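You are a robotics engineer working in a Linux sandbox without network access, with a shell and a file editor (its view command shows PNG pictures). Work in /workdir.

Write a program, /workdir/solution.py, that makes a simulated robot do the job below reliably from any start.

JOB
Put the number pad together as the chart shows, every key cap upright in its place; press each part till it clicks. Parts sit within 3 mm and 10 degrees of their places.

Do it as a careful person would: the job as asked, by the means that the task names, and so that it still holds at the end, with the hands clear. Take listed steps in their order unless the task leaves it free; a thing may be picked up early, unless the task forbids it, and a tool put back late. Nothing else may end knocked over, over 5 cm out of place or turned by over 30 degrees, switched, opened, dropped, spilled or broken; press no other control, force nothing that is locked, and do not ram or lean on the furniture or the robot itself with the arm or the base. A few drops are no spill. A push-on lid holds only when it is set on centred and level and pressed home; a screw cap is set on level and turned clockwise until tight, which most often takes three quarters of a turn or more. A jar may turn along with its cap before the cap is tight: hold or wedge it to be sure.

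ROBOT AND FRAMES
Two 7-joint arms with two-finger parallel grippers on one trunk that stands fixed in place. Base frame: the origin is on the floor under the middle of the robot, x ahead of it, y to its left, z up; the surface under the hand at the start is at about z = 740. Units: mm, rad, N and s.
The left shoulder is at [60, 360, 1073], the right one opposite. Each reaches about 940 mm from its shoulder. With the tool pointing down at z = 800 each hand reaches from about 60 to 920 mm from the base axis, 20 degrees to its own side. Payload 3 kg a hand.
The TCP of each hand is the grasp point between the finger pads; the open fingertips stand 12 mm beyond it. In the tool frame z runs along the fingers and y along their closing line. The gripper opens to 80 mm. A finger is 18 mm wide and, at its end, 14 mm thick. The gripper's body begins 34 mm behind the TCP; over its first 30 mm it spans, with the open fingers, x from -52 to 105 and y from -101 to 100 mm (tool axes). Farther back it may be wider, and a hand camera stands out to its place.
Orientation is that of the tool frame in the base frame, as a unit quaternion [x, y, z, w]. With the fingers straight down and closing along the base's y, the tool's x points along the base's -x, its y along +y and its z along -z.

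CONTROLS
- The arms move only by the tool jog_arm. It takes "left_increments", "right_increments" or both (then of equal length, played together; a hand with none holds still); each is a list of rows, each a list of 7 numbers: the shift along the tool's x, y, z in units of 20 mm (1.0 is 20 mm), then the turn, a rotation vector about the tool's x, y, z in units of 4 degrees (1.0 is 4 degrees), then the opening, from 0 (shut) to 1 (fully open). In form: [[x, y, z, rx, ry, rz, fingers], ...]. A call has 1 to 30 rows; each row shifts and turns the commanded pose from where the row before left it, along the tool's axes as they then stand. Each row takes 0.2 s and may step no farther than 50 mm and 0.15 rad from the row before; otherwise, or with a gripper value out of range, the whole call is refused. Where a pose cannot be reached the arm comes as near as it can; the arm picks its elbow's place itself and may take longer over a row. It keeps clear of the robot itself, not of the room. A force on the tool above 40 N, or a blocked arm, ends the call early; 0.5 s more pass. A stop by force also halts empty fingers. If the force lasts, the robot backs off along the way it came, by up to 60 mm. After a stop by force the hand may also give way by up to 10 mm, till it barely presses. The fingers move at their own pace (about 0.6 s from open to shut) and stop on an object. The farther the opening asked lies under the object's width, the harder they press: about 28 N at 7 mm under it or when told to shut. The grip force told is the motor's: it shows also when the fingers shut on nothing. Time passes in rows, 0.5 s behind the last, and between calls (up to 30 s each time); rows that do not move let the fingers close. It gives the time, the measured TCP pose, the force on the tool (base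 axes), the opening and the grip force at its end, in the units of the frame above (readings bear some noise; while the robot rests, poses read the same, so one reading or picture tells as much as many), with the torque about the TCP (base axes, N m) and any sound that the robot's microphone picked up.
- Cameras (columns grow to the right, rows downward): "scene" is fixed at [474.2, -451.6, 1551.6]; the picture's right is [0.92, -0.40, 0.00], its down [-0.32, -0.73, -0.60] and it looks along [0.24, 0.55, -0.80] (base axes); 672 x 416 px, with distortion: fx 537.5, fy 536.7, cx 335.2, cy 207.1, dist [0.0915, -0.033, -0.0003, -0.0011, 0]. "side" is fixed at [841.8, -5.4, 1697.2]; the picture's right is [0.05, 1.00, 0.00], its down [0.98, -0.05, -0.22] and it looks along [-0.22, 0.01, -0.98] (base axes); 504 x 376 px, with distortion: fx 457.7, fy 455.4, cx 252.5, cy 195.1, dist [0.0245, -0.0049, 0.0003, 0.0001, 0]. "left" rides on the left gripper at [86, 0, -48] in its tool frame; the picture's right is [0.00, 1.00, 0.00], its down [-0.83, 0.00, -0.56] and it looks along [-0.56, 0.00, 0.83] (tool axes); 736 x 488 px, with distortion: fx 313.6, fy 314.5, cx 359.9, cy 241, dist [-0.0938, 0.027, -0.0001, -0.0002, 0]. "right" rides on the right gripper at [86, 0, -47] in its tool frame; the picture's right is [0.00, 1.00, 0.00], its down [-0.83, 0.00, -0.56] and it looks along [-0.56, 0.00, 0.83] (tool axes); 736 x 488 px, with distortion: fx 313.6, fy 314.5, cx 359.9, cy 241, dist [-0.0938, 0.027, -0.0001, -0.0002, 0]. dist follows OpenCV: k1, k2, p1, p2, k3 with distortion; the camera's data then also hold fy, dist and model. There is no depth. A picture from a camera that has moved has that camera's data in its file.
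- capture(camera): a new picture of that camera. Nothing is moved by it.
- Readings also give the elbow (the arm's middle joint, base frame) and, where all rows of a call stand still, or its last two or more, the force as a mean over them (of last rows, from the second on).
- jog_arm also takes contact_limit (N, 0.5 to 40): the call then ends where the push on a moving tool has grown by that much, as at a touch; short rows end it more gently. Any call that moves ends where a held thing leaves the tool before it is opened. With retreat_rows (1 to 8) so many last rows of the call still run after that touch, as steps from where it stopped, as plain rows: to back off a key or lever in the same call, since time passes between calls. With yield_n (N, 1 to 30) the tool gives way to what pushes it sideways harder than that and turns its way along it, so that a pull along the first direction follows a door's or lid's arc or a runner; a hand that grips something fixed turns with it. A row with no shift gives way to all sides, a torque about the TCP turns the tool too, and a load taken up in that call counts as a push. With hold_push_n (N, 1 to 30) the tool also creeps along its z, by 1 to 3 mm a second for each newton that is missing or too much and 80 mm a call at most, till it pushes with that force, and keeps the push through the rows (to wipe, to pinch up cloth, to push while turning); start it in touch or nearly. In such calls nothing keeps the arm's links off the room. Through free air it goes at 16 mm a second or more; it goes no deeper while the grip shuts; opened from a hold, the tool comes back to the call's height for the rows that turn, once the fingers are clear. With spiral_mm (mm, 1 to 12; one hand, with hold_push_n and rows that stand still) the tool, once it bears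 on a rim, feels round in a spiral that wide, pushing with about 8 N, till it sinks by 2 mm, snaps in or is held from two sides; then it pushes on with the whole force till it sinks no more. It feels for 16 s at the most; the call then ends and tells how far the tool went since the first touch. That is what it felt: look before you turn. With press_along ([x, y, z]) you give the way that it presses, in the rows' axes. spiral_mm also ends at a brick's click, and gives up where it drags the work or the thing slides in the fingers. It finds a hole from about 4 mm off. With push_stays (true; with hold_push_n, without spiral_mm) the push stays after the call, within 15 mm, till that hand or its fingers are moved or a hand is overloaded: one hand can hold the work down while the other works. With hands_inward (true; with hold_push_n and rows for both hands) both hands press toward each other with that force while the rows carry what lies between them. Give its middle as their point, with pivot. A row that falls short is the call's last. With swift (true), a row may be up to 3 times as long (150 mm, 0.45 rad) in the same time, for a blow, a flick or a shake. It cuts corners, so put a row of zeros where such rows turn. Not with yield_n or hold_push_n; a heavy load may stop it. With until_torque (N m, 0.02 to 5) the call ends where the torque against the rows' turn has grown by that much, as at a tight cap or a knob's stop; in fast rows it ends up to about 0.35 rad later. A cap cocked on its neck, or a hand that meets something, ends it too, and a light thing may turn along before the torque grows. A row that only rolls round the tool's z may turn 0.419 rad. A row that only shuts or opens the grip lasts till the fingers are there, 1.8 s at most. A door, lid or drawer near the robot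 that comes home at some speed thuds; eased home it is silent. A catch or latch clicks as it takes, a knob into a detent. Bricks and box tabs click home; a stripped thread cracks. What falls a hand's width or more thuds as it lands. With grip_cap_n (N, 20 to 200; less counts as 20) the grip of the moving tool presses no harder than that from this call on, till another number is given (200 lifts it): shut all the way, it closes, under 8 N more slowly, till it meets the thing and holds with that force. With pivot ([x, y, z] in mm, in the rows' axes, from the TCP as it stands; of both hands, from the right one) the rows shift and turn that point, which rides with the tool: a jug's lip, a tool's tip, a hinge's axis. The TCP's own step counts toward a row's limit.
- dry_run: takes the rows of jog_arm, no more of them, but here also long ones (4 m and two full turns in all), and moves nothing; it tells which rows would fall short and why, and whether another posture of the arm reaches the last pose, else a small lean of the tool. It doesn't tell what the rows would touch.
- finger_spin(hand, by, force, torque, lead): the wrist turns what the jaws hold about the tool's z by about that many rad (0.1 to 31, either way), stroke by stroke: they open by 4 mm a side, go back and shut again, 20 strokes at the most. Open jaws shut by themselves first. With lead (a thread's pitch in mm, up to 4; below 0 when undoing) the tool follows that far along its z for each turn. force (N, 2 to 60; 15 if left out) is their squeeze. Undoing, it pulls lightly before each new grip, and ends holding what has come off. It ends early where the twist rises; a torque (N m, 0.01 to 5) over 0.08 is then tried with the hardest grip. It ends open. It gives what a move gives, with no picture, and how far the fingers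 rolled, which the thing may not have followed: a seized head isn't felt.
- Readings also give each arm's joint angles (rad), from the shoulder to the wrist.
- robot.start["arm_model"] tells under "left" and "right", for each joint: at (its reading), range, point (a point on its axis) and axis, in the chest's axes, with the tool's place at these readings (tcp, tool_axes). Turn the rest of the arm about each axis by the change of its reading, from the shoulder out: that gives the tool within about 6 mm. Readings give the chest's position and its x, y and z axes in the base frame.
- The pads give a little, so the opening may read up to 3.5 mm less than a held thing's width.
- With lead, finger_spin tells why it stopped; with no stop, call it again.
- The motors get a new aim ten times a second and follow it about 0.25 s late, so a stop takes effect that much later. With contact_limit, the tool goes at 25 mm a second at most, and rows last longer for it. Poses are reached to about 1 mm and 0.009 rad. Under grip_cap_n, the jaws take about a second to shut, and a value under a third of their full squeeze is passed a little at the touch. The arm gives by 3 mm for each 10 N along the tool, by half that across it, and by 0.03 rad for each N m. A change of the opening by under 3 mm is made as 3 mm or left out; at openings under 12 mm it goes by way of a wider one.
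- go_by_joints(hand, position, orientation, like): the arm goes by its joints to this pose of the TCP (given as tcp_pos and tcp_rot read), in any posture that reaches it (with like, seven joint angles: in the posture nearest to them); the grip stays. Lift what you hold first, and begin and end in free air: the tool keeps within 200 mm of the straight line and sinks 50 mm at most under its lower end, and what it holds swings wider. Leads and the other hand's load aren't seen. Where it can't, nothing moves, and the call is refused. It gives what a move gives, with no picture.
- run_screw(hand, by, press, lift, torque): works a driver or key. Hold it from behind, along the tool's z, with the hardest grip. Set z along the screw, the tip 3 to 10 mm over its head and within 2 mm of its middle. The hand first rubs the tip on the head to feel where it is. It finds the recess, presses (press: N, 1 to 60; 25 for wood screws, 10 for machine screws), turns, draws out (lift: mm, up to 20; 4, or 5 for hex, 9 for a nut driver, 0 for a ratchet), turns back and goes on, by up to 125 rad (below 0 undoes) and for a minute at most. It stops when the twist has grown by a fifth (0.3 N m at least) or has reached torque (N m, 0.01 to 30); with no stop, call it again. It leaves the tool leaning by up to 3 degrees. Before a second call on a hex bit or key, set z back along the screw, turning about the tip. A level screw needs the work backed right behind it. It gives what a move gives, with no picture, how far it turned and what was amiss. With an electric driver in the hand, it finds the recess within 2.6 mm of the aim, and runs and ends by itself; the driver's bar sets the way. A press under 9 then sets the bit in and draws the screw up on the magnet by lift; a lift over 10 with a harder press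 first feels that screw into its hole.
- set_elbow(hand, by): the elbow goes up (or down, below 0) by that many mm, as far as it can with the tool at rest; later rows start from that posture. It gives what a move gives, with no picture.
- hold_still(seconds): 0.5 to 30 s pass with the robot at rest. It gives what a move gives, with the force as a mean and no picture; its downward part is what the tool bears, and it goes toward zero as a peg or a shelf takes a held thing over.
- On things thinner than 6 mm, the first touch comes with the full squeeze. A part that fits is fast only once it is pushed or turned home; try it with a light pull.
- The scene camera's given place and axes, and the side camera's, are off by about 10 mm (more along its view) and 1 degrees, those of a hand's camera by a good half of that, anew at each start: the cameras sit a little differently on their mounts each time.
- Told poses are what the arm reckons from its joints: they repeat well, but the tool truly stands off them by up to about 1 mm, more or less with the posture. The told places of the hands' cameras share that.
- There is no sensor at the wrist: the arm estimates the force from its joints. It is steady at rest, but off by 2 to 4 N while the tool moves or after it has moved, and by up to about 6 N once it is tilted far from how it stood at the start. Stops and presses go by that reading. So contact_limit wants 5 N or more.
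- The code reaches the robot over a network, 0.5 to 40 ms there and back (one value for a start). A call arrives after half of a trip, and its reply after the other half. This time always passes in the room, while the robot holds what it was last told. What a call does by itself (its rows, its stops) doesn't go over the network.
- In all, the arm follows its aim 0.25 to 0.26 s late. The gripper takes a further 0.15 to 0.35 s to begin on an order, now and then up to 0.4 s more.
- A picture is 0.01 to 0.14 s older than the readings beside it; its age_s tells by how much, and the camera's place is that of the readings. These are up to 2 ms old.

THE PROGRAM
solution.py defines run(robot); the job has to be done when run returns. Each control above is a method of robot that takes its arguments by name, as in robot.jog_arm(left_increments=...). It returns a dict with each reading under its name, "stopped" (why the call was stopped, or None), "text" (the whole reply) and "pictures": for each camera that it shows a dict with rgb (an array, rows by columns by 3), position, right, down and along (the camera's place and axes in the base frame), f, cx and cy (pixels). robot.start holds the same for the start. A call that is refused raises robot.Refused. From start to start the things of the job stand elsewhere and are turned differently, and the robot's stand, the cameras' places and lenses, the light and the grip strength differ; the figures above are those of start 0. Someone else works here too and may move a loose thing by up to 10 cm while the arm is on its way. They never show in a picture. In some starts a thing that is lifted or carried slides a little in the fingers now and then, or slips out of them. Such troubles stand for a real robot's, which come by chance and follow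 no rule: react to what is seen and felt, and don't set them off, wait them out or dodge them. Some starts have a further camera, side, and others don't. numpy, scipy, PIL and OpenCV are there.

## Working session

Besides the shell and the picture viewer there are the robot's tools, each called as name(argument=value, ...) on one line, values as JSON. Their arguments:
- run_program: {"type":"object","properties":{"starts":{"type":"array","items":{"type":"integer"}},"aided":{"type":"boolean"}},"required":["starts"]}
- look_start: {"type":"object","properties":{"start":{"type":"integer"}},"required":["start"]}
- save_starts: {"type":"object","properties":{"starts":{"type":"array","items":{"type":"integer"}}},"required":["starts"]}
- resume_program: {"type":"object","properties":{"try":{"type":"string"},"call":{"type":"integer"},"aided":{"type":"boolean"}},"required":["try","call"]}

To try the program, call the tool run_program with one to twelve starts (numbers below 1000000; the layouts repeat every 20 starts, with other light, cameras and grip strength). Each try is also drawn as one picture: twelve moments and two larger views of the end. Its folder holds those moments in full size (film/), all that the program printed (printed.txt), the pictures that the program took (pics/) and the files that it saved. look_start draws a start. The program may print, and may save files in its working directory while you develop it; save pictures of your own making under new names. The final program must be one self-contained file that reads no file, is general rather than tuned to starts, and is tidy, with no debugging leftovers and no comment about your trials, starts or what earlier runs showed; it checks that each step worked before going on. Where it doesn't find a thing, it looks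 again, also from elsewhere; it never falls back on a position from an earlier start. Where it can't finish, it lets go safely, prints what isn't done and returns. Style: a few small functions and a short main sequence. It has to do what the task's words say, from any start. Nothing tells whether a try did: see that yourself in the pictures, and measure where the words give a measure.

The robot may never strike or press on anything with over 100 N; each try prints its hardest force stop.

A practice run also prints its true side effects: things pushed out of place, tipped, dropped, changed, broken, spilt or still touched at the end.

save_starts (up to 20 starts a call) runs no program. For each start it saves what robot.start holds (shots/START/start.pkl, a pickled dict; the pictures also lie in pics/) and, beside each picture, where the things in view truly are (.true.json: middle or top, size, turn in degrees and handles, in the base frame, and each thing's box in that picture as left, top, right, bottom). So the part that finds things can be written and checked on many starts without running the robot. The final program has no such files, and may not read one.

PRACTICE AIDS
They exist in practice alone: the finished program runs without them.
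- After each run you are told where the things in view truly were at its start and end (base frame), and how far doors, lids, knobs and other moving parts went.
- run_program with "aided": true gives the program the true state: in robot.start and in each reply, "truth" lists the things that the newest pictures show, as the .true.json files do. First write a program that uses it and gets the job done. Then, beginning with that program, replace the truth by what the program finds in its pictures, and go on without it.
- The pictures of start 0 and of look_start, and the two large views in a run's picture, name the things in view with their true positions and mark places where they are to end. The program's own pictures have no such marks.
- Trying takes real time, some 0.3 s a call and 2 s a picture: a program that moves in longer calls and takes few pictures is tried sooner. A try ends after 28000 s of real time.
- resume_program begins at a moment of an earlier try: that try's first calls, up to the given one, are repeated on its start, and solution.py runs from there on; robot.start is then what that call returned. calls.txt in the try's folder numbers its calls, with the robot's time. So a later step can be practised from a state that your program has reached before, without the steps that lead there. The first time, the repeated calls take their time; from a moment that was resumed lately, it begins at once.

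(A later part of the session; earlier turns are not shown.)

```bash
cd /workdir && ls && wc -l src/*.py && cat src/a_geometry.py src/c_arm.py
```

```text
bak
build.sh
dev
pics
runs
shots
solution.py
src
start0
tools_m.py
v
  307 src/a_geometry.py
  324 src/b_vision.py
  177 src/b_wstray.py
  160 src/c_arm.py
   84 src/d_setup.py
   85 src/e_bench.py
   69 src/f_handling.py
  185 src/g_rescue.py
  215 src/h_fitting.py
   40 src/y_dev.py
   56 src/z_run.py
 1702 total
"""Puts a number pad together: cell, cell cover, then the key caps as the chart shows them."""
from contextlib import contextmanager, suppress
from dataclasses import dataclass
from itertools import product

import cv2
import numpy as np
from scipy import ndimage
from scipy.optimize import least_squares, linear_sum_assignment
from scipy.spatial.transform import Rotation

# Sizes of the pad and its parts in mm. Heights count from the mat. The pad's frame lies under the
# middle of the key field, with x toward the cell bay and y to the left.
PITCH = 19.05
STEM_Z = 23.1                       # where the red of a stem appears to be
STEM_TOP = 24.2
CAP_SEAT_Z = 22.2                   # underside of a cap that is home
CAP_HEIGHT = 10.0
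BAY_X = 66.6
MAT_THICK = 10.0
CHART_PITCH = 37.0
LIGHT, DARK, BLUE, GREEN = range(4)

# The key places as (row, column) of their stems, with the rows and columns that the cap spans.
SEATS = {(r, c): (1, 1) for r in range(4) for c in range(3)}
SEATS.update({(0, 3): (1, 1), (1.5, 3): (2, 1), (3.5, 3): (2, 1), (4, 0.5): (1, 2), (4, 2): (1, 1)})

# The hand, in the tool's frame.
TIP = 12.1
FINGER_WIDTH = 18.0
FINGER_THICK = 14.0
CAMERA_AT = np.array([86.0, 0.0, -47.5])
CAMERA_AXES = np.array([[0.0, -0.829, -0.559], [1.0, 0.0, 0.0], [0.0, -0.559, 0.829]])
DOWN = np.diag([-1.0, 1.0, -1.0])
UP = np.array([0.0, 0.0, 1.0])


# ---------------------------------------------------------------- geometry

def turn(axis, degrees):
    return Rotation.from_euler(axis, degrees, degrees=True).as_matrix()


def frame(position=(0, 0, 0), rotation=np.eye(3)):
    pose = np.eye(4)
    pose[:3, :3], pose[:3, 3] = rotation, position
    return pose


def level(position, yaw=0.0):
    return frame(position, turn("z", yaw))


def shifted(pose, shift):
    return frame(pose[:3, 3] + shift, pose[:3, :3])


def nudged(pose, step):
    """The pose moved by a shift and a rotation vector, both in its own axes."""
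    return pose @ frame(step[:3], Rotation.from_rotvec(step[3:]).as_matrix())


def carry(pose, points):
    return np.asarray(points, float) @ pose[:3, :3].T + pose[:3, 3]


def yaw_of(pose):
    return np.degrees(np.arctan2(pose[1, 0], pose[0, 0]))


def apart(a, b):
    """Level distance between two poses."""
    return float(np.linalg.norm(a[:2, 3] - b[:2, 3]))


def stem_point(seat, z=STEM_Z):
    return np.array([(2 - seat[0]) * PITCH, (1.5 - seat[1]) * PITCH, z])


def rectangle(length, width, z):
    return np.array([[1, 1, 0], [-1, 1, 0], [-1, -1, 0], [1, -1, 0]]) * [length / 2, width / 2, 0] + [0, 0, z]


def inverse(pose):
    return np.linalg.inv(pose)


class Solid:
    """A convex body, spanned by two rings of corners. A part's frame lies under its middle."""

    def __init__(self, first, second, colour):
        n = len(first)
        self.colour = colour
        self.corners = np.vstack([first, second])
        self.size = np.ptp(self.corners, axis=0)
        self.middle = self.corners.mean(axis=0)
        self.round = n > 4
        faces = [[i, (i + 1) % n, n + i] for i in range(n)] + [[0, 1, 2], [n, n + 1, n + 2]]
        a, b, c = (self.corners[k] for k in np.transpose(faces))
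        normals = np.cross(b - a, c - a)
        normals *= np.sign(np.sum(normals * (a - self.middle), axis=1))[:, None]
        self.normals = normals / np.linalg.norm(normals, axis=1)[:, None]
        self.offsets = np.sum(self.normals * a, axis=1)
        # Each edge as its two corners and its two faces; the last two faces are those of the rings.
        self.edges = np.array([edge for i in range(n) for edge in (
            (i, (i + 1) % n, i, n), (n + i, n + (i + 1) % n, i, n + 1), (i, n + i, i, (i - 1) % n))])

    def edge_points(self, eye, creases):
        """Points along the edges that show from the eye, and the edges' directions there."""
        facing = self.normals @ eye > self.offsets
        points, directions = [], []
        for i, j, one, other in self.edges:
            if facing[one] != facing[other] or (creases and facing[one] and not self.round):
                run = self.corners[j] - self.corners[i]
                length = np.linalg.norm(run)
                count = max(1, min(24, int(length / 1.2)))
                shares = np.linspace(0.1, 0.9, count) if count > 1 else [0.5]
                points += [self.corners[i] + share * run for share in shares]
                directions += [run / length] * count
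        return np.array(points), np.array(directions)


class World:
    """Solids at known poses."""

    def __init__(self, things):
        self.things = things
        self.normals = np.vstack([solid.normals @ pose[:3, :3].T for solid, pose in things])
        self.offsets = np.hstack([solid.offsets + solid.normals @ (pose[:3, 3] @ pose[:3, :3]) for solid, pose in things])
        self.firsts = np.cumsum([0] + [len(solid.normals) for solid, _ in things[:-1]])

    def room(self, points):
        """The least distance from a set of points (or from each of many sets) to the solids; below 0 inside."""
        beyond = np.asarray(points) @ self.normals.T - self.offsets
        return np.maximum.reduceat(beyond, self.firsts, axis=-1).min(axis=(-1, -2))


def block(x, y, length, width, top, bottom=0.0, colour=DARK):
    return Solid(*(rectangle(length, width, z) + [x, y, 0] for z in (bottom, top)), colour)


def pad_blocks():
    """The bare pad: body, bay, switches with their stems, and the brackets round its corners."""
    blocks = [block(-1, 0, 108, 90, 14.3), block(BAY_X, 0, 27, 90, 3)]
    for side in (1, -1):
        blocks += [block(BAY_X + 10.2 * side, 0, 6.5, 90, 8.5), block(BAY_X, 33.2 * side, 21, 15.5, 15)]
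        for end in (1, -1):
            blocks += [block(12 + 72.5 * end, 41 * side, 7, 25, 7, colour=LIGHT),
                       block(12 + 63.5 * end, 50 * side, 25, 7, 7, colour=LIGHT)]
    for seat in SEATS:
        blocks += [block(*stem_point(seat)[:2], size, size, top) for size, top in ((14, 19.5), (4, STEM_TOP))]
    return blocks


def cap_solid(span):
    length, width = (18.0 + PITCH * (n - 1) for n in span)
    return Solid(rectangle(length, width, 0), rectangle(length - 3, width - 3, CAP_HEIGHT), LIGHT)


def cell_solid():
    angles = np.linspace(0, 2 * np.pi, 20, endpoint=False)
    ring = np.c_[7 * np.sin(angles), np.zeros(20), 7 + 7 * np.cos(angles)]
    return Solid(ring - [0, 23.3, 0], ring + [0, 25, 0], BLUE)


CAPS = {span: cap_solid(span) for span in set(SEATS.values())}
CELL = cell_solid()                 # its red end lies toward -y
COVER = block(0, 0, 27, 87.5, 10.5)
OVERTURNED = frame(CAP_HEIGHT * UP, turn("x", 180))
PAD_BLOCKS = pad_blocks()
CHART = block(0, 0, 1000, 500, 200, colour=LIGHT)       # lies behind the chart's face
TABLE = block(0, 0, 1000, 1600, -MAT_THICK, -50, LIGHT)


@dataclass(eq=False)
class Place:
    """Where a part belongs; the pose is that of the part when home, in the pad's frame."""
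    name: str
    solid: Solid
    pose: np.ndarray
    seat: tuple = None


# The caps go on in an order that leaves the fingers room beside all but the last three.
CAP_ORDER = [(0, 3), (0, 0), (0, 2), (0, 1), (1, 2), (1, 0), (2, 0), (4, 0.5), (4, 2), (3, 0), (3, 2), (3.5, 3),
             (2, 1), (1.5, 3), (1, 1), (2, 2), (3, 1)]
PLACES = [Place("the cell", CELL, level((BAY_X, 0, 3))), Place("the cell cover", COVER, level((BAY_X, 0, 9.75)))]
PLACES += [Place(f"the cap in row {int(seat[0]) + 1}, column {int(seat[1]) + 1}", CAPS[SEATS[seat]],
                 level(stem_point(seat, CAP_SEAT_Z)), seat) for seat in CAP_ORDER]


# ---------------------------------------------------------------- pictures

class View:
    """A picture with its camera. A hand's camera is placed from the tool and corrected by the mount."""

    def __init__(self, picture, mount=np.zeros(6), tool=None, gap=None):
        self.rgb = np.asarray(picture["rgb"], np.float32)[..., :3]
        self.focal = np.array([picture["f"], picture.get("fy", picture["f"])])
        self.centre = np.array([picture["cx"], picture["cy"]])
        self.dist = np.array(picture.get("dist", [0.0] * 5), float)
        u, _, v = np.linalg.svd(np.transpose([picture["right"], picture["down"], picture["along"]]))
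        position = picture["position"] if tool is None else tool[:3, 3] + u @ v @ CAMERA_AXES.T @ CAMERA_AT
        self.told = frame(position, u @ v)
        self.pose = nudged(self.told, mount)
        self.tool = tool
        self.clear = np.ones(self.rgb.shape[:2], np.uint8)
        if tool is not None:
            self.hide_fingers(gap)

    def hide_fingers(self, gap):
        for side in (-1, 1):
            pad = [(x, side * (gap / 2 + y), z) for x in (-10, 10) for y in (-1, 15.5) for z in (-9, 13)]
            stalk = [(x, side * (gap / 2 + y), z) for x in (-11, 11)
                     for y, z in ((6, -5), (17, -5), (6, -40), (32, -40))]
            for corners in (pad, stalk):
                self.clear[self.mask(carry(self.tool, corners))] = 0

    def project(self, points, pose=None):
        pose = self.pose if pose is None else pose
        local = (np.asarray(points, float) - pose[:3, 3]) @ pose[:3, :3]
        xy = local[..., :2] / np.maximum(local[..., 2:], 1.0)
        k1, k2, p1, p2, _ = self.dist
        r2 = np.minimum(np.sum(xy ** 2, axis=-1, keepdims=True), 4.0)
        skew = 2 * xy[..., :1] * xy[..., 1:] * [p1, p2] + (r2 + 2 * xy ** 2) * [p2, p1]
        return (xy * (1 + k1 * r2 + k2 * r2 ** 2) + skew) * self.focal + self.centre

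    def straighten(self, pixels):
        """Pixels as directions (x, y, 1) in the camera's frame."""
        matrix = np.array([[self.focal[0], 0, self.centre[0]], [0, self.focal[1], self.centre[1]], [0, 0, 1]])
        xy = cv2.undistortPointsIter(np.asarray(pixels, float).reshape(-1, 1, 2), matrix, self.dist,
                                     None, None, (cv2.TERM_CRITERIA_COUNT, 20, 0)).reshape(-1, 2)
        return np.c_[xy, np.ones(len(xy))]

    def on_plane(self, pixels, z):
        rays = self.straighten(pixels) @ self.pose[:3, :3].T
        eye = self.pose[:3, 3]
        return eye + rays * ((z - eye[2]) / np.minimum(rays[:, 2], -1e-3))[:, None]

    def mask(self, points):
        """The part of the picture that a convex body with these corners covers."""
        canvas = np.zeros(self.rgb.shape[:2], np.uint8)
        hull = cv2.convexHull(np.clip(self.project(points) * 16, -1e5, 1e5).astype(np.int32))
        return cv2.fillConvexPoly(canvas, hull, 1, shift=4).astype(bool)

    def shows(self, points):
        return sample(self.clear, self.project(points), cv2.INTER_NEAREST, cv2.BORDER_CONSTANT) > 0


def sample(image, pixels, method=cv2.INTER_LINEAR, border=cv2.BORDER_REPLICATE):
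    pixels = np.asarray(pixels, np.float32)
    grid = pixels if pixels.ndim == 3 else pixels[None]
    values = cv2.remap(image, grid[..., 0], grid[..., 1], method, borderMode=border)
    return values if pixels.ndim == 3 else values[0]


def blobs(mask, least):
    """The connected patches of a mask that have at least so many pixels, largest first."""
    _, labels, stats, _ = cv2.connectedComponentsWithStats(mask.astype(np.uint8), connectivity=4)
    areas = stats[1:, cv2.CC_STAT_AREA]
    return [labels == i + 1 for i in np.argsort(-areas) if areas[i] >= least]


def pixels_of(mask):
    return np.argwhere(mask)[:, ::-1].astype(float)


def edge_offsets(view, image, points, directions, span):
    """For each edge point: its pixel, the edge's normal, and how far along it the picture's edge lies."""
    pixels = view.project(points)
    along = view.project(points + 0.5 * directions) - pixels
    normals = along[:, ::-1] * [1, -1] / (np.linalg.norm(along, axis=1)[:, None] + 1e-9)
    steps = np.arange(-span - 1.75, span + 2, 0.5)
    profile = np.atleast_3d(sample(image, pixels[:, None] + steps[None, :, None] * normals[:, None]))
    slope = np.linalg.norm(profile[:, 3:] - profile[:, :-3], axis=2)
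    steps = steps[3:] - 0.75
    peak = 2 + np.argmax((slope * np.exp(-0.5 * (steps / span) ** 2))[:, 2:-2], axis=1)
    rows = np.arange(len(points))
    before, top, after = (slope[rows, peak + k] for k in (-2, 0, 2))
    between = np.clip(0.5 * (after - before) / np.maximum(2 * top - before - after, 1e-3), -1, 1)
    return pixels, normals, steps[peak] + between, top


def fit_edges(view, image, solid, pose, free, spans=(5, 3, 2, 2), creases=False):
    """Moves a solid along its free axes (indices into a nudge) till its edges lie on the picture's.

    Returns the pose and the share of the visible edge points that the picture confirms."""
    units = np.eye(6)[list(free)] * [1, 1, 1, 0.1, 0.1, 0.1]
    share = 0.0
    for span in spans:
        local, directions = solid.edge_points(carry(inverse(pose), view.pose[:3, 3]), creases)
        seen = view.shows(carry(pose, local))
        if seen.sum() < 12:
            return pose, 0.0
        local, directions = local[seen], directions[seen] @ pose[:3, :3].T
        pixels, normals, offsets, strength = edge_offsets(view, image, carry(pose, local), directions, span)
        slopes = np.transpose([np.sum((view.project(carry(nudged(pose, 0.1 * unit), local)) - pixels)
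                                      * normals, axis=1) * 10 for unit in units])
        trust = np.clip(strength / 10 - 0.3, 0, 1)
        misfit = offsets
        for scale in (span, span / 2, max(span / 4, 0.4), max(span / 6, 0.4)):
            weighted = slopes * (trust / (1 + (misfit / scale) ** 2))[:, None]
            step = np.linalg.solve(weighted.T @ slopes + 0.5 * np.eye(len(units)), weighted.T @ offsets)
            misfit = offsets - slopes @ step
        pose = nudged(pose, step @ units)
        share = float(np.mean((np.abs(misfit) < 0.8) & (trust > 0.2)))
    return pose, share


# ---------------------------------------------------------------- the arms

REACH = 709.0           # of the wrist's middle from the shoulder
TABLE_Z = 740.0
GRIP_N = 20
BODY = np.array([*product((-38, 0, 38), np.linspace(-101, 101, 9), [-34]),
                 *product((-52, 60, 82, 105), (-28, 0, 28), [-34]), *product([-55], (-45, 0, 45), (-64, -100))])
SWEEP = np.array([turn("z", degrees) @ [110, 0, -34] for degrees in range(0, 360, 15)])     # of the body as it turns


class Trouble(Exception):
    """A step did not work as it should."""


def hand_rotation(yaw=0.0, pitch=0.0, roll=0.0):
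    """Fingers down, the camera toward the robot at yaw 0; pitch leans them away from the camera."""
    return turn("z", yaw) @ turn("y", -pitch) @ turn("x", roll) @ DOWN


def lowest(rotation, opening):
    """How far the fingertips reach below the TCP."""
    half = opening / 2 + FINGER_THICK
    return -carry(frame(rotation=rotation), rectangle(FINGER_WIDTH, 2 * half, TIP))[:, 2].min()


class Arm:
    def __init__(self, robot, side):
        self.robot, self.side = robot, side
        self.sign = 1 if side == "left" else -1
        self.shoulder = np.array([60.0, 360.0 * self.sign, 1073.0])
        self.rest = frame([500, 340 * self.sign, 980], DOWN)
        self.reading = robot.start
        self.aim, self.opening = self.pose, min(self.gap, 80.0)
        self.mount = np.zeros(6)
        self.pad = None             # the pad's pose as this arm's camera and joints tell it
        self.chart = None           # the chart as a thing to keep clear of
        self.clicked = False

    @property
    def pose(self):
        return frame(self.reading[self.side + "_tcp_pos"],
                     Rotation.from_quat(self.reading[self.side + "_tcp_rot"]).as_matrix())

    @property
    def gap(self):
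        return self.reading[self.side + "_finger_gap"]

    @property
    def push(self):
        return self.reading[self.side + "_force"][2]

    @property
    def parked(self):
        return np.linalg.norm(self.pose[:3, 3] - self.rest[:3, 3]) < 10

    def split(self, pose):
        """A hand's rotation as its yaw, counted within the wrist's range, and the lean that is left."""
        rotation = pose[:3, :3] @ DOWN
        yaw = self.sign * ((self.sign * yaw_of(rotation) + 235) % 360 - 235)
        return np.array([yaw, *Rotation.from_matrix(turn("z", -yaw) @ rotation).as_rotvec(degrees=True)])

    def reaches(self, pose):
        axis = pose[:3, 2]
        wrist = pose[:3, 3] - 207 * axis - self.shoulder
        across = np.linalg.norm(wrist - (wrist @ axis) * axis)
        twist = self.sign * (self.split(pose)[0] - np.degrees(np.arctan2(wrist[1], wrist[0])))
        return np.hypot(wrist @ axis, across - 88) <= REACH and -185 < twist < 105

    def rows(self, start, goal, step):
        first, last = self.split(start), self.split(goal)
        shift = goal[:3, 3] - start[:3, 3]
        count = int(np.ceil(max(1, np.linalg.norm(shift) / step, np.linalg.norm(last - first) / 7)))
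        rows, before = [], start
        for share in np.arange(1, count + 1) / count:
            yaw, *lean = first + share * (last - first)
            after = frame(start[:3, 3] + share * shift,
                          turn("z", yaw) @ Rotation.from_rotvec(lean, degrees=True).as_matrix() @ DOWN)
            change = inverse(before) @ after
            rows.append([*change[:3, 3] / 20, *Rotation.from_matrix(change[:3, :3]).as_rotvec(degrees=True) / 4])
            before = after
        return rows

    def move(self, goal=None, opening=None, step=35.0, rest=0, free=True, **options):
        """Moves straight to the goal; gives the reason of a stop, or None.

        In free air the way is reckoned from the measured pose, which takes up the arm's lag; in
        touch it is reckoned from the pose last asked for."""
        self.opening = self.opening if opening is None else opening
        rows = [] if goal is None else self.rows(self.pose if free else self.aim, goal, step)
        rows = [[float(value) for value in (*row, self.opening / 80)] for row in rows + [[0] * 6] * rest]
        self.aim = self.aim if goal is None else goal
        for first in range(0, len(rows), 30):
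            self.take_in(self.robot.jog_arm(**{self.side + "_increments": rows[first:first + 30]},
                                            grip_cap_n=GRIP_N, **options))
            note(self, goal)  # dev
            if self.reading["stopped"]:
                self.aim = self.pose
                if "left the tool" in self.reading["stopped"]:
                    raise Trouble("it slipped out of the fingers")
                return self.reading["stopped"]
        return None

    def take_in(self, reading):
        self.reading = reading
        self.clicked |= any("snap" in line or "click" in line
                            for line in reading["text"].splitlines() if line.startswith("heard"))

    def go(self, goal, opening=None, step=35.0, rest=0):
        """Moves through free air and checks the arrival."""
        for _ in range(2):
            if self.move(goal, opening, step, rest):
                raise Trouble(f"the {self.side} hand was stopped on its way")
            if np.linalg.norm(self.pose[:3, 3] - goal[:3, 3]) < 4:
                return
            self.bend_elbow()
        raise Trouble(f"the {self.side} hand did not get to {np.round(goal[:3, 3])}")

    def bend_elbow(self):
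        """Brings the arm back if it is at full stretch, where it no longer follows rows."""
        joints = list(self.reading[self.side + "_joint angles"])
        if joints[3] < 0.55:
            joints[1], joints[3] = joints[1] - 0.4, 0.9
            event("elbow")  # dev
            self.take_in(self.robot.go_by_joints(
                hand=self.side, position=(self.pose[:3, 3] + [-12, 6 * self.sign, 15]).tolist(),
                orientation=list(self.reading[self.side + "_tcp_rot"]), like=joints))
            self.aim = self.pose

    def travel(self, goal, clear_z, opening=None, rest=0):
        """Goes to the goal with the fingertips above clear_z on the way."""
        opening = self.opening if opening is None else opening
        least = clear_z + max(lowest(pose[:3, :3], max(opening, self.gap)) for pose in (self.pose, goal))
        if self.pose[2, 3] < least - 3:
            self.move(shifted(self.aim, (least - self.aim[2, 3]) * UP), free=False)
        if goal[2, 3] < least - 3:
            self.go(shifted(goal, (least - goal[2, 3]) * UP), opening)
        self.go(goal, opening, rest=rest)

    def look(self):
        """A picture from the hand's camera, taken once the arm has come to rest."""
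        self.move(rest=2)
        picture = self.robot.capture(camera=self.side)["pictures"][self.side]
        view = View(picture, self.mount, self.pose, self.gap)
        keep(self, picture, view)  # dev
        return view

    def viewpoint(self, target, distance, yaw, pitch):
        """A pose from which the camera sees the target clear of the fingers, leaning as reach and chart need."""
        for extra, roll in sorted(product(range(0, 41, 4), range(-24, 25, 4)), key=lambda lean: np.hypot(*lean)):
            rotation = hand_rotation(yaw, pitch + extra, roll)
            pose = frame(target - rotation @ (CAMERA_AT + distance * np.array([-0.42, 0, 0.907])), rotation)
            if self.reaches(pose) and (self.chart is None or self.chart.room(carry(pose, SWEEP)) > 8):
                return pose
        raise Trouble(f"the {self.side} camera cannot get over {np.round(target)}")

    def park(self):
        if not self.parked:
            self.travel(self.rest, TABLE_Z + 70)
```

```bash
cd /workdir && cat src/d_setup.py src/e_bench.py src/f_handling.py
```

```text
# ---------------------------------------------------------------- getting to know the workplace

def over_pad(arm):
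    """The height above which the fingertips clear everything on the pad."""
    return (TABLE_Z + 25 if arm.pad is None else arm.pad[2, 3]) + 46


def look_at(arm, target, distance, yaw=0.0, pitch=0.0, opening=80):
    goal = arm.viewpoint(np.asarray(target, float), distance, yaw, pitch)
    rise = over_pad(arm) + lowest(goal[:3, :3], opening) - goal[2, 3]
    arm.travel(shifted(goal, max(rise, 0) * UP), over_pad(arm), opening, rest=1)
    return arm.look()


def find_pad(arm, guesses):
    """Looks at each guess, then around them, till the pad's stems show."""
    z = TABLE_Z + 10 + STEM_Z
    around = [np.mean(guesses, axis=0) + [dx, dy, 0] for dx, dy in product((0, -120, 120), (0, 180, -180))]
    for guess in [*guesses, *around]:
        try:
            view = look_at(arm, [*guess[:2], z], 190)
        except Trouble:
            continue
        stems = match_stems(view, z)
        if stems:
            return view, *stems
    raise Trouble("the pad was not found")


def feel_mat(arm, views):
    """The mat's height, felt with the shut fingers on a bare spot beside the pad."""
    greens = [green_mask(view).astype(np.uint8) for view in views]
    patch = np.array([(x, y, 0) for x, y in product(range(-14, 15, 4), range(-18, 19, 4))])
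    spots = [carry(arm.pad, [x, y, 0]) for x, y in sorted(product(range(-100, 100, 5), range(-150, 151, 5)),
                                                          key=lambda xy: np.hypot(*xy))]
    bare = [spot for spot in spots if arm.reaches(frame(spot + 40 * UP, DOWN)) and np.any(
        [sample(green, view.project(spot + patch), cv2.INTER_NEAREST, cv2.BORDER_CONSTANT)
         for view, green in zip(views, greens)], axis=0).all()]
    for spot in bare[:40:10]:
        arm.travel(frame(spot + (TIP + 14) * UP, DOWN), over_pad(arm), opening=0)
        arm.move(frame(spot + (TIP - 8) * UP, DOWN), step=2, contact_limit=7)
        z, touched = arm.pose[2, 3] - TIP, arm.reading["stopped"]
        arm.move(shifted(arm.aim, 20 * UP), free=False)
        if touched and abs(z - spot[2]) < 6:
            return z
    raise Trouble("the mat could not be felt")


def calibrate(arm, guesses):
    """Learns where the hand's camera truly sits and where the pad is, from several views of the stems."""
    sightings = [find_pad(arm, guesses)]
    z = TABLE_Z + 10 + STEM_Z
    arm.pad = rough_pad(*sightings[0], z)
    for yaw, pitch, distance in ((0, 0, 145), (35, 0, 160), (0, 28, 175), (-45, 0, 155), (-90, 0, 150),
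                                 (-90, 25, 175)):
        view = look_at(arm, carry(arm.pad, [0, 0, STEM_Z]), distance, arm.sign * yaw, pitch)
        stems = match_stems(view, z)
        if stems:
            sightings.append((view, *stems))
    if len(sightings) < 5:
        raise Trouble(f"the {arm.side} camera saw the stems too seldom")
    arm.mount, arm.pad, misfit = fit_mount(sightings, arm.pad)
    say("free fit", arm.side, arm.mount[:3], np.degrees(arm.mount[3:]), arm.pad[:3, 3], misfit)  # dev
    for view, _, _ in sightings:
        view.pose = nudged(view.told, arm.mount)
    mat_z = feel_mat(arm, [view for view, _, _ in sightings[::3]])
    arm.mount, arm.pad, misfit = fit_mount(sightings, arm.pad, mat_z)
    say("felt fit", arm.side, arm.mount[:3], np.degrees(arm.mount[3:]), arm.pad[:3, 3], yaw_of(arm.pad), misfit)  # dev
    if misfit > 1.5:
        raise Trouble(f"the {arm.side} camera's views of the stems do not agree")


def find_chart(arm):
    """Looks along the far side of the pad for the chart and reads it; None if this arm does not see it."""
    for side, ahead, height in product((120, 0, 240), (90, 40), (200, 240)):
        goal = frame(carry(arm.pad, [ahead, side * arm.sign, height]), hand_rotation(yaw_of(arm.pad), 28))
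        if arm.reaches(goal):
            arm.travel(goal, over_pad(arm), 80, rest=1)
            chart = read_chart(arm.look())
            if chart:
                return chart
    return None


class Bench:
    """What is known of the work: the chart, the mat, the loose parts and the places that are filled."""

    def __init__(self, robot):
        self.arms = Arm(robot, "right"), Arm(robot, "left")
        self.busy = self.arms[0]
        self.prints = self.chart = None
        self.outline = np.zeros((1, 2), np.float32)     # of the mat, in the pad's frame
        self.loose, self.strays, self.filled = [], [], []
        self.last_at = None         # where a part was last seen or held

    def make_way_for(self, arm):
        self.busy = arm
        for other in self.arms:
            if other is not arm:
                other.park()

    def arm_near(self, point):
        return self.arms[int(point[1] > self.arms[0].pad[1, 3])]

    def update(self, arm, view):
        """Takes in the parts that a view shows, and forgets those in whose place it shows bare mat."""
        green = green_mask(view).astype(np.uint8)
        self.loose = [part for part in self.loose if not sample(
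            green, view.project([carry(part.pose, part.solid.middle)]), cv2.INTER_NEAREST, cv2.BORDER_CONSTANT)[0]]
        for seen in find_parts(view, arm.pad, self.prints):
            known = [part for part in self.loose if apart(part.pose, seen.pose) < 12]
            if not any(part.solid is seen.solid and part.sharpness > 1.3 * seen.sharpness
                       and apart(part.pose, seen.pose) < 4 for part in known):
                self.loose = [part for part in self.loose if part not in known] + [seen]

    def extend_mat(self, arm, view):
        for patch in blobs(green_mask(view), 20000)[:1]:
            points = view.on_plane(pixels_of(patch)[::11], arm.pad[2, 3])
            points = carry(inverse(arm.pad), points[np.linalg.norm(points - view.pose[:3, 3], axis=1) < 240])
            self.outline = cv2.convexHull(np.vstack([self.outline, points[:, :2]]).astype(np.float32))[:, 0]

    def survey(self, arm, yaw=0.0):
        """Looks over the arm's half of the mat."""
        self.make_way_for(arm)
        TAG[0] = "survey"  # dev
        for x in (-55, 0, 60, 120):
            view = look_at(arm, carry(arm.pad, [x, 165 * arm.sign, 5]), 140, arm.sign * yaw)
            self.extend_mat(arm, view)
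            self.update(arm, view)

    def assignment(self):
        """For each open place whose part is known: that part, and its pose turned the way it belongs."""
        places = [place for place in PLACES if place not in self.filled]
        misfits, poses = np.ones((len(places), len(self.loose))), {}
        for (i, place), (j, part) in product(enumerate(places), enumerate(self.loose)):
            if place.seat in (part.readings or ()):
                misfits[i, j], poses[i, j] = part.readings[place.seat]
            elif place.solid is part.solid and not place.seat:
                turned = part.solid is COVER and part.pose[0, 0] < 0
                misfits[i, j], poses[i, j] = 0, part.pose @ level((0, 0, 0), 180 * turned)
        return {places[i]: (self.loose[j], poses[i, j])
                for i, j in zip(*linear_sum_assignment(np.minimum(misfits, 0.25))) if misfits[i, j] < 0.25}

    def missing(self):
        """The open places whose part is not known to stand on the mat."""
        known = self.assignment()
        return [place for place in PLACES if place not in self.filled and place not in known]

    def mat(self, pad):
        middle, (length, width), yaw = cv2.minAreaRect(self.outline)
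        return block(0, 0, length, width, 0, -MAT_THICK, GREEN), pad @ level((*middle, 0), yaw)

    def inland(self, pad, points):
        """How far the points are, at the least, from the mat's edge; below 0 off the mat."""
        solid, pose = self.mat(pad)
        return np.min(solid.size[:2] / 2 - np.abs(carry(inverse(pose), points)[..., :2]))

    def seated(self, pad):
        return [(place.solid, pad @ place.pose) for place in self.filled]

    def obstacles(self, pad, but=None):
        """All that stands on the mat and the table."""
        return World([(CHART, self.chart), *((solid, pad) for solid in PAD_BLOCKS), *self.seated(pad),
                      *((part.solid, part.pose) for part in self.loose + self.strays if part is not but)])

    def world(self, pad, but=None):
        return World([(TABLE, pad), self.mat(pad), *self.obstacles(pad, but).things])


# ---------------------------------------------------------------- holding a part

TIP_LIFT = 0.9          # of the fingertips over what lies under them when they take a part


@dataclass
class Grip:
    arm: Arm
    hand: np.ndarray    # the hand's pose in the part's frame
    width: float
    opening: float
    roll: float

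    def holds(self):
        return -3.5 < self.arm.gap - self.width < 1


def finger_points(width, opening, heights=(0, 6)):
    """Points of the space that the fingers take as they shut, at such heights over their tips."""
    points = np.array([(x, y, TIP - height) for height in heights for x in np.linspace(-9, 9, 5) for y in np.linspace(
        width / 2 + 1.5, opening / 2 + FINGER_THICK + 0.45 * max(height - 10, 0), 5)])
    return np.vstack([points, points * [1, -1, 1]])


def awkward(arm, hand, easiest=-45):
    """A price on a hand's yaw."""
    return abs(arm.sign * arm.split(hand)[0] - easiest) / 30


def shut_on(arm, goal):
    """Lowers the open fingers to the goal and shuts them."""
    arm.go(shifted(goal, 17 * UP), rest=1)
    if not arm.move(shifted(goal, 4 * UP), step=4, contact_limit=10):
        arm.move(goal, step=2, contact_limit=10)
    if arm.pose[2, 3] > goal[2, 3] + 1.5:
        raise Trouble("the fingers met something on the way down")
    arm.move(opening=0, rest=5)


def let_go(arm):
    """Opens the fingers a little and lifts them clear."""
    arm.move(opening=min(arm.gap + 5.5, 80), rest=4)
    arm.move(shifted(arm.aim, max(over_pad(arm) + TIP - arm.aim[2, 3], 0) * UP), step=12, free=False)


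def set_down(arm, goal, clear_z):
    """Carries what the hand holds over the goal, lowers it till it touches and lets it go."""
    arm.travel(shifted(goal, 17 * UP), clear_z)
    arm.move(shifted(goal, -6 * UP), step=2, contact_limit=6)
    let_go(arm)


@contextmanager
def taking(bench, arm, goal):
    """If taking a part at the goal or carrying it goes wrong, it is set back there and the hand is freed."""
    bench.last_at = goal[:3, 3]
    try:
        yield
    except Trouble:
        if arm.opening == 0 and arm.gap > 7 and arm.pose[2, 3] > goal[2, 3] + 3:
            event("put back")  # dev
            with suppress(Trouble):
                set_down(arm, goal, over_pad(arm))
        bench.last_at = arm.pose[:3, 3]
        let_go(arm)
        raise
    bench.last_at = arm.pose[:3, 3]
```

```bash
cd /workdir && cat src/g_rescue.py src/y_dev.py src/z_run.py dev/drops.py
```

```text
# ---------------------------------------------------------------- fetching back parts that have gone astray

LEANS = range(-45, 26, 5)       # pitches that the gripper's body allows close to the mat
FOUND = 0.55                    # the least score of a part that is truly there


def look_round(bench, spot):
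    """Pictures of a spot from all sides that the nearer arm can get to."""
    arm, views = bench.arm_near(spot), []
    bench.make_way_for(arm)
    TAG[0] = "hunt"  # dev
    for yaw, pitch in ((45, 12), (0, 0), (-45, 18), (-90, 0), (-135, 12), (-175, 5)):
        with suppress(Trouble):
            views.append(look_at(arm, spot, 150, arm.sign * yaw, pitch))
    return views


def strays_near(bench, spot):
    """Notes those of the missing parts that lie near the spot, the plainest first."""
    views, wanted = look_round(bench, spot), [place.solid for place in bench.missing()]
    LOG[-1].update(spot=spot, count=len(views), filled=[nm(p) for p in bench.filled], outline=bench.outline, chart=bench.chart, found=[], loose=[(SOLIDS.index(p.solid), p.pose) for p in bench.loose])  # dev
    while wanted and len(views) > 2:
        world = bench.world(bench.busy.pad)
        pictures, relief = [Evidence(view, spot, world) for view in views], Relief(spot, world)
        pose, score, solid = max(((*locate(solid, pictures, relief), solid) for solid in dict.fromkeys(wanted)),
                                 key=lambda found: found[1])
        event("locate at", np.round(spot[:2]), SOLIDS.index(solid), brief(pose), round(score, 2))  # dev
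        LOG[-1]["found"].append((SOLIDS.index(solid), pose, score))  # dev
        if score < FOUND:
            break
        bench.strays.append(Sighting(solid, pose, score))
        wanted.remove(solid)


def hunt(bench):
    """Looks for the missing parts in any pose, farther and farther from where one was last."""
    pad = bench.busy.pad
    bench.loose = [part for part, _ in bench.assignment().values()]
    start = np.append((pad[:3, 3] if bench.last_at is None else bench.last_at)[:2], pad[2, 3] + 12)
    for steps in sorted(product(range(-6, 7), repeat=2), key=lambda steps: np.hypot(*steps)):
        spot = start + np.append(steps, 0) * 1.6 * WINDOW
        if bench.inland(pad, spot) > -100 and bench.busy.chart.room([spot]) > -20:
            strays_near(bench, spot)
            if bench.strays:
                return
    raise Trouble("a part was not found")


def unrest(solid, rotation):
    """A price on letting a part go turned like this, by the face that it then falls on and its tilt."""
    down = -rotation[2]
    if solid is CELL:
        return 60 * abs(down[1])
    if solid is COVER:
        return 60 * np.hypot(*down[:2])
    ways = (solid.offsets - solid.normals @ solid.middle) / np.maximum(solid.normals @ down, 1e-6)
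    return [60, 60, 60, 60, 0, 120][np.argmin(ways)] + 0.25 * np.degrees(np.arccos(np.clip(-down[2], -1, 1)))


def lean_price(pitch):
    return 0.1 * abs(pitch) + 0.3 * max(0, pitch - 15, -35 - pitch)


def righting(solid, held, roll):
    """The pitches for setting down a part that is turned like this in the hand, cheapest first, with their prices."""
    prices = {pitch: unrest(solid, hand_rotation(0, pitch, roll) @ held) for pitch in range(-65, 46, 5)}
    return sorted((np.mean([prices[pitch + off] for off in range(-20, 21, 10)]) + lean_price(pitch), pitch) for pitch in LEANS)


def filling(solid):
    """Points 1.5 mm apart all through a solid."""
    points = np.array(list(product(*(middle + np.arange(-30, 31) * 1.5 for middle in solid.middle))))
    return points[(points @ solid.normals.T < solid.offsets).all(axis=1)]


def closing_yaws(part):
    """The yaws at which the fingers close along one of the part's axes, or nearly, with a price on the angle."""
    axes = [part.pose[:3, 1], np.cross(part.pose[:3, 1], UP)] if part.solid.round else part.pose[:3, :3].T
    for axis, skew in product(axes, (0, -15, 15, 180, 165, 195)):
        yaw = np.degrees(np.arctan2(-axis[0], axis[1])) + skew
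        angle = np.degrees(np.arccos(min(1, abs(turn("z", yaw)[:, 1] @ axis) / np.linalg.norm(axis))))
        if angle < 42:
            yield yaw, 0.4 * angle + 0.03 * angle ** 2


def lowered_onto(inside, relief, hand):
    """Centres the fingers on a part's points and raises them clear of the rest: the hand, the width, the area held."""
    local = carry(inverse(hand), inside)
    across = local[np.abs(local[:, 0]) < 14, 1]
    if len(across) < 20 or np.ptp(across) > 55:
        return hand, 0, 0
    width = np.ptp(across) + 1
    hand = shifted(hand, hand[:3, 1] * (across.max() + across.min()) / 2)
    fingers = finger_points(width, width + 6, (0, 4, 8, 13, 19, 26, 35, 46))
    hand = shifted(hand, max(0.0, relief.rise(carry(hand, fingers)) + TIP_LIFT) * UP)
    local = carry(inverse(hand), inside)
    return hand, width, np.sum((np.abs(local[:, 0]) < 9) & (np.abs(local[:, 2] - TIP + 9) < 9)) * 1.5 ** 3 / width


def rescue_grips(bench, part):
    """All grips on a part as it lies, priced by how well they hold it and how far they let it be righted."""
    solid, world = part.solid, bench.world(bench.busy.pad, part)
    middle, inside = carry(part.pose, solid.middle), carry(part.pose, filling(solid))
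    relief = Relief(middle, world)
    slides = [slide for slide in (0, 3, -3, 6, -6, 10, -10, 15, -15, 28, -28) if abs(slide) < 0.45 * solid.size.max()]
    rolls = [0] if solid.colour == LIGHT else [0, 4, -4, 7, -7, 10, -10]
    for (yaw, skew_price), pitch, roll in product(closing_yaws(part), LEANS, rolls):
        rotation = hand_rotation(yaw, pitch, roll)
        turn_price = righting(solid, rotation.T @ part.pose[:3, :3], roll)[0][0]
        for slide in slides:
            aim = middle + turn("z", yaw)[:, 0] * slide - 3 * UP
            hand, width, bite = lowered_onto(inside, relief, frame(aim - (TIP - 5) * rotation[:, 2], rotation))
            above = world.room(carry(hand, BODY)) if bite > 25 else -np.inf
            price = skew_price + turn_price + lean_price(pitch) + abs(roll) + 0.4 * abs(slide) + 0.2 * width
            price += 0.005 * max(0, 140 - bite) ** 2 + 6 * max(0, 5 - above)
            for arm in bench.arms:
                if above > -3 and arm.reaches(hand) and arm.reaches(shifted(hand, 60 * UP)):
                    yield (price + 5 * (arm is not bench.arm_near(middle)) + awkward(arm, hand),
                           Grip(arm, inverse(part.pose) @ hand, width, width + 6, roll))


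def free_spots(bench, grip, part):
    """The hand's poses for setting a held part down with room all round it, as nearly upright as can be; best first."""
    arm, held, solid = grip.arm, inverse(grip.hand), part.solid
    others, world = bench.obstacles(arm.pad, part), bench.world(arm.pad, part)
    spots = [carry(arm.pad, [x, y * arm.sign, 0]) for x, y in product(range(-95, 100, 10), range(90, 280, 10))]
    spots.sort(key=lambda spot: -min(others.room([spot + UP]), bench.inland(arm.pad, spot) + 10))
    fingers = finger_points(grip.width, grip.opening, (0, 8, 19, 35))
    shape = np.vstack([solid.corners, filling(solid)[::53]])
    options = []
    for (price, pitch), yaw in product(righting(solid, held[:3, :3], grip.roll)[:3], range(-195, 106, 15)):
        hand = frame(rotation=hand_rotation(arm.sign * yaw, pitch, grip.roll))
        corners = carry(hand @ held, solid.corners)
        hand = shifted(hand, -np.append(corners[:, :2].mean(axis=0),
                                        min(corners[:, 2].min(), -lowest(hand[:3, :3], grip.width))))
        for spot in spots[:80:2]:
            goal = shifted(hand, spot)
            points = carry(goal @ held, shape)
            spare, inland, above = others.room(points), bench.inland(arm.pad, points), world.room(carry(goal, BODY))
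            if min(spare, inland, above + 3, others.room(carry(goal, fingers))) > 3 and arm.reaches(shifted(goal, -9 * UP)):
                options.append((price + 2 * max(0, 26 - spare) + max(0, 22 - inland) + 2 * max(0, 6 - above)
                                + awkward(arm, goal, -45 + 1.6 * min(pitch, 0)) + apart(goal, part.pose) / 60, goal))
    if not options:
        raise Trouble("there is no free spot on the mat")
    return [goal for _, goal in sorted(options, key=lambda option: option[0])]


def rescue(bench, parts, suits=lambda pose: True):
    """Takes the part that is easiest to get at and sets it down on a free spot, if possible in a pose that suits."""
    options = [(price, grip, part) for part in parts for price, grip in rescue_grips(bench, part)]
    if not options:
        return False
    price, grip, part = min(options, key=lambda option: option[0])
    arm, start, goals = grip.arm, part.pose @ grip.hand, free_spots(bench, grip, part)
    goal = next((goal for goal in goals[:40] if suits(goal @ inverse(grip.hand))), goals[0])
    event("rescue", arm.side, "price", round(price), "w", round(grip.width), "from", np.round(start[:3, 3]), np.round(arm.split(start)[:3]), "to", np.round(goal[:3, 3]), np.round(arm.split(goal)[:3]), "tilt", brief(goal @ inverse(grip.hand))[4])  # dev
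    bench.make_way_for(arm)
    bench.loose, bench.strays = [other for other in bench.loose if other is not part], []
    high = over_pad(arm) + 20
    arm.travel(shifted(start, 30 * UP), high, grip.opening)
    with taking(bench, arm, start):
        shut_on(arm, start)
        TAG[0] = "rescue grip"; arm.look()  # dev
        if not grip.width - 9 < arm.gap < grip.width + 3:
            raise Trouble("the fingers did not close on it")
        set_down(arm, goal, high)
    return True


def gather(bench):
    """Sees to it that every part that is still needed stands upright on the mat, apart from the others."""
    for yaw in (0, 0, 0, -40, 30, 0, -40, 30):
        for arm in sorted(bench.arms, key=lambda arm: arm is not bench.busy):
            if bench.missing():
                bench.survey(arm, yaw)
        if not bench.missing():
            return
        say("missing", [nm(p) for p in bench.missing()])  # dev
        hunt(bench)
        neighbours = [part for part in bench.loose if any(apart(part.pose, stray.pose) < 55 for stray in bench.strays)]
        if not (rescue(bench, bench.strays) or rescue(bench, neighbours)):
            raise Trouble("a part lies where the fingers cannot get at it")
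    raise Trouble("a part could not be set upright")


# ---------------------------------------------------------------- development only
import pickle
LOG = []
np.set_printoptions(suppress=True, precision=2, linewidth=200)
TAG = ['']
CUR = ['']
TRACE = []
def say(*a): TRACE.append(' '.join(str(x) for x in a))
def event(*a):
    say('EVENT', CUR[0], *a); print(CUR[0], '#%d' % (len(LOG) - 1), *a)
def note(arm, goal):
    r = arm.reading
    extra = [l for l in r['text'].split('\n') if l.startswith('heard')]
    err = '' if goal is None else np.round(arm.pose[:3, 3] - goal[:3, 3], 1)
    say('   .', arm.side[0], r[arm.side + '_tcp_pos'], np.round(arm.split(arm.pose)[:3]), 'err', err, 'F', r[arm.side + '_force'], 'gap', arm.gap,
          r[arm.side + '_finger_force'], 't', r['time_s'], (r['stopped'] or '')[:160], *extra)
def keep(arm, picture, view):
    small = {k: v for k, v in picture.items() if k != 'rgb'}
    LOG.append(dict(side=arm.side, picture=small, png=cv2.imencode('.png', picture['rgb'])[1], tool=view.tool, gap=arm.gap,
                    mount=arm.mount.copy(), pad=None if arm.pad is None else arm.pad.copy(), t=arm.reading['time_s'], tag=TAG[0]))
    say('   # picture', len(LOG) - 1, TAG[0])
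def dump():
    pickle.dump(LOG, open('log.pkl', 'wb')); open('trace.txt', 'w').write('\n'.join(TRACE))
NAMES=dict(zip([(0,0),(0,1),(0,2),(0,3),(1,0),(1,1),(1,2),(1.5,3),(2,0),(2,1),(2,2),(3,0),(3,1),(3,2),(3.5,3),(4,0.5),(4,2)],'Num / * - 7 8 9 + 4 5 6 1 2 3 Ent 0 .'.split()))
def nm(place): return NAMES.get(place.seat, place.name[4:])
def brief(pose): return np.round([*pose[:3, 3], yaw_of(pose), np.degrees(np.arccos(min(1, pose[2, 2])))], 2)
SOLIDS = [CAPS[1, 1], CAPS[2, 1], CAPS[1, 2], CELL, COVER]
DROPS = {}
def dev_drop(bench, arm, place, home, hand):
    """Practice only: lets the part fall at a given spot, to try the recovery."""
    where = DROPS.pop(nm(place), None)
    if where is not None:
        goal = shifted(home, (HOVER_Z - place.pose[2, 3]) * UP + np.append(where[:2], 0)) @ hand
        goal = frame(goal[:3, 3], goal[:3, :3] @ turn("y", where[2]) @ turn("x", where[3]))
        arm.travel(goal, over_pad(arm))
        arm.move(opening=min(80, arm.gap + 12), rest=4)
        raise Trouble("dropped on purpose")
def dev_setup(robot): pass


# ---------------------------------------------------------------- the job

def get_ready(bench, robot):
    """Sets up both cameras, reads the chart and finds the parts."""
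    guesses = pad_guesses([View(picture) for picture in robot.start["pictures"].values()], TABLE_Z + 20)
    for arm in bench.arms:
        bench.make_way_for(arm)
        TAG[0] = "cal"  # dev
        calibrate(arm, guesses)
        guesses = [arm.pad[:3, 3], *guesses]
        if bench.prints is None:
            TAG[0] = "chart"  # dev
            bench.prints, bench.chart = find_chart(arm) or (None, None)
        if bench.prints is not None:
            for each in bench.arms:
                each.chart = World([(CHART, bench.chart)])
            bench.survey(arm)
    if bench.prints is None:
        raise Trouble("the chart was not found")
    say("chart", bench.chart[:3, 2:].T, "mat", cv2.minAreaRect(bench.outline))  # dev


def inspect(bench):
    """The places, of those that show, whose part is seen from no side to sit as it should."""
    arm, doubtful = bench.busy, PLACES[1:]
    TAG[0] = "final"  # dev
    for x, yaw in ((-15, 0), (40, 0), (10, -90)):
        if doubtful:
            view = look_at(arm, carry(arm.pad, [x, 0, 31]), 150, arm.sign * yaw)
            doubtful = [place for place in doubtful if not lies_in_place(view, place, arm.pad @ place.pose, bench.prints)]
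    return doubtful


def run(robot):
    bench = Bench(robot)
    dev_setup(robot)  # dev
    try:
        get_ready(bench, robot)
        for place in PLACES:
            CUR[0] = nm(place)  # dev
            fit(bench, place)
            say("OK", nm(place), bench.busy.reading["time_s"])  # dev
        undone = inspect(bench)
    except (Trouble, robot.Refused) as trouble:
        print(f"Stopped: {trouble}.")
        undone = [place for place in PLACES if place not in bench.filled]
    except BaseException:  # dev
        dump()  # dev
        raise  # dev
    for arm in sorted(bench.arms, key=lambda arm: arm is not bench.busy):
        with suppress(Trouble, robot.Refused):
            arm.park()
    print("Not done: " + "; ".join(place.name for place in undone) if undone else "The number pad is together.")
    print("end", max(arm.reading["time_s"] for arm in bench.arms)); dump()  # dev
def dev_setup(robot):
    random = np.random.default_rng(int(abs(robot.start["left_tcp_pos"][0] * 10 + robot.start["right_tcp_pos"][1] * 70)))
    for k, place in enumerate(PLACES):
        if place.seat and random.random() < 0.6:
            spread = random.choice([3, 10, 25])
            DROPS[nm(place)] = [*random.normal(size=2) * spread, *random.normal(size=2) * [8, 5]]
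    print({k: np.round(v).tolist() for k, v in DROPS.items()})
```

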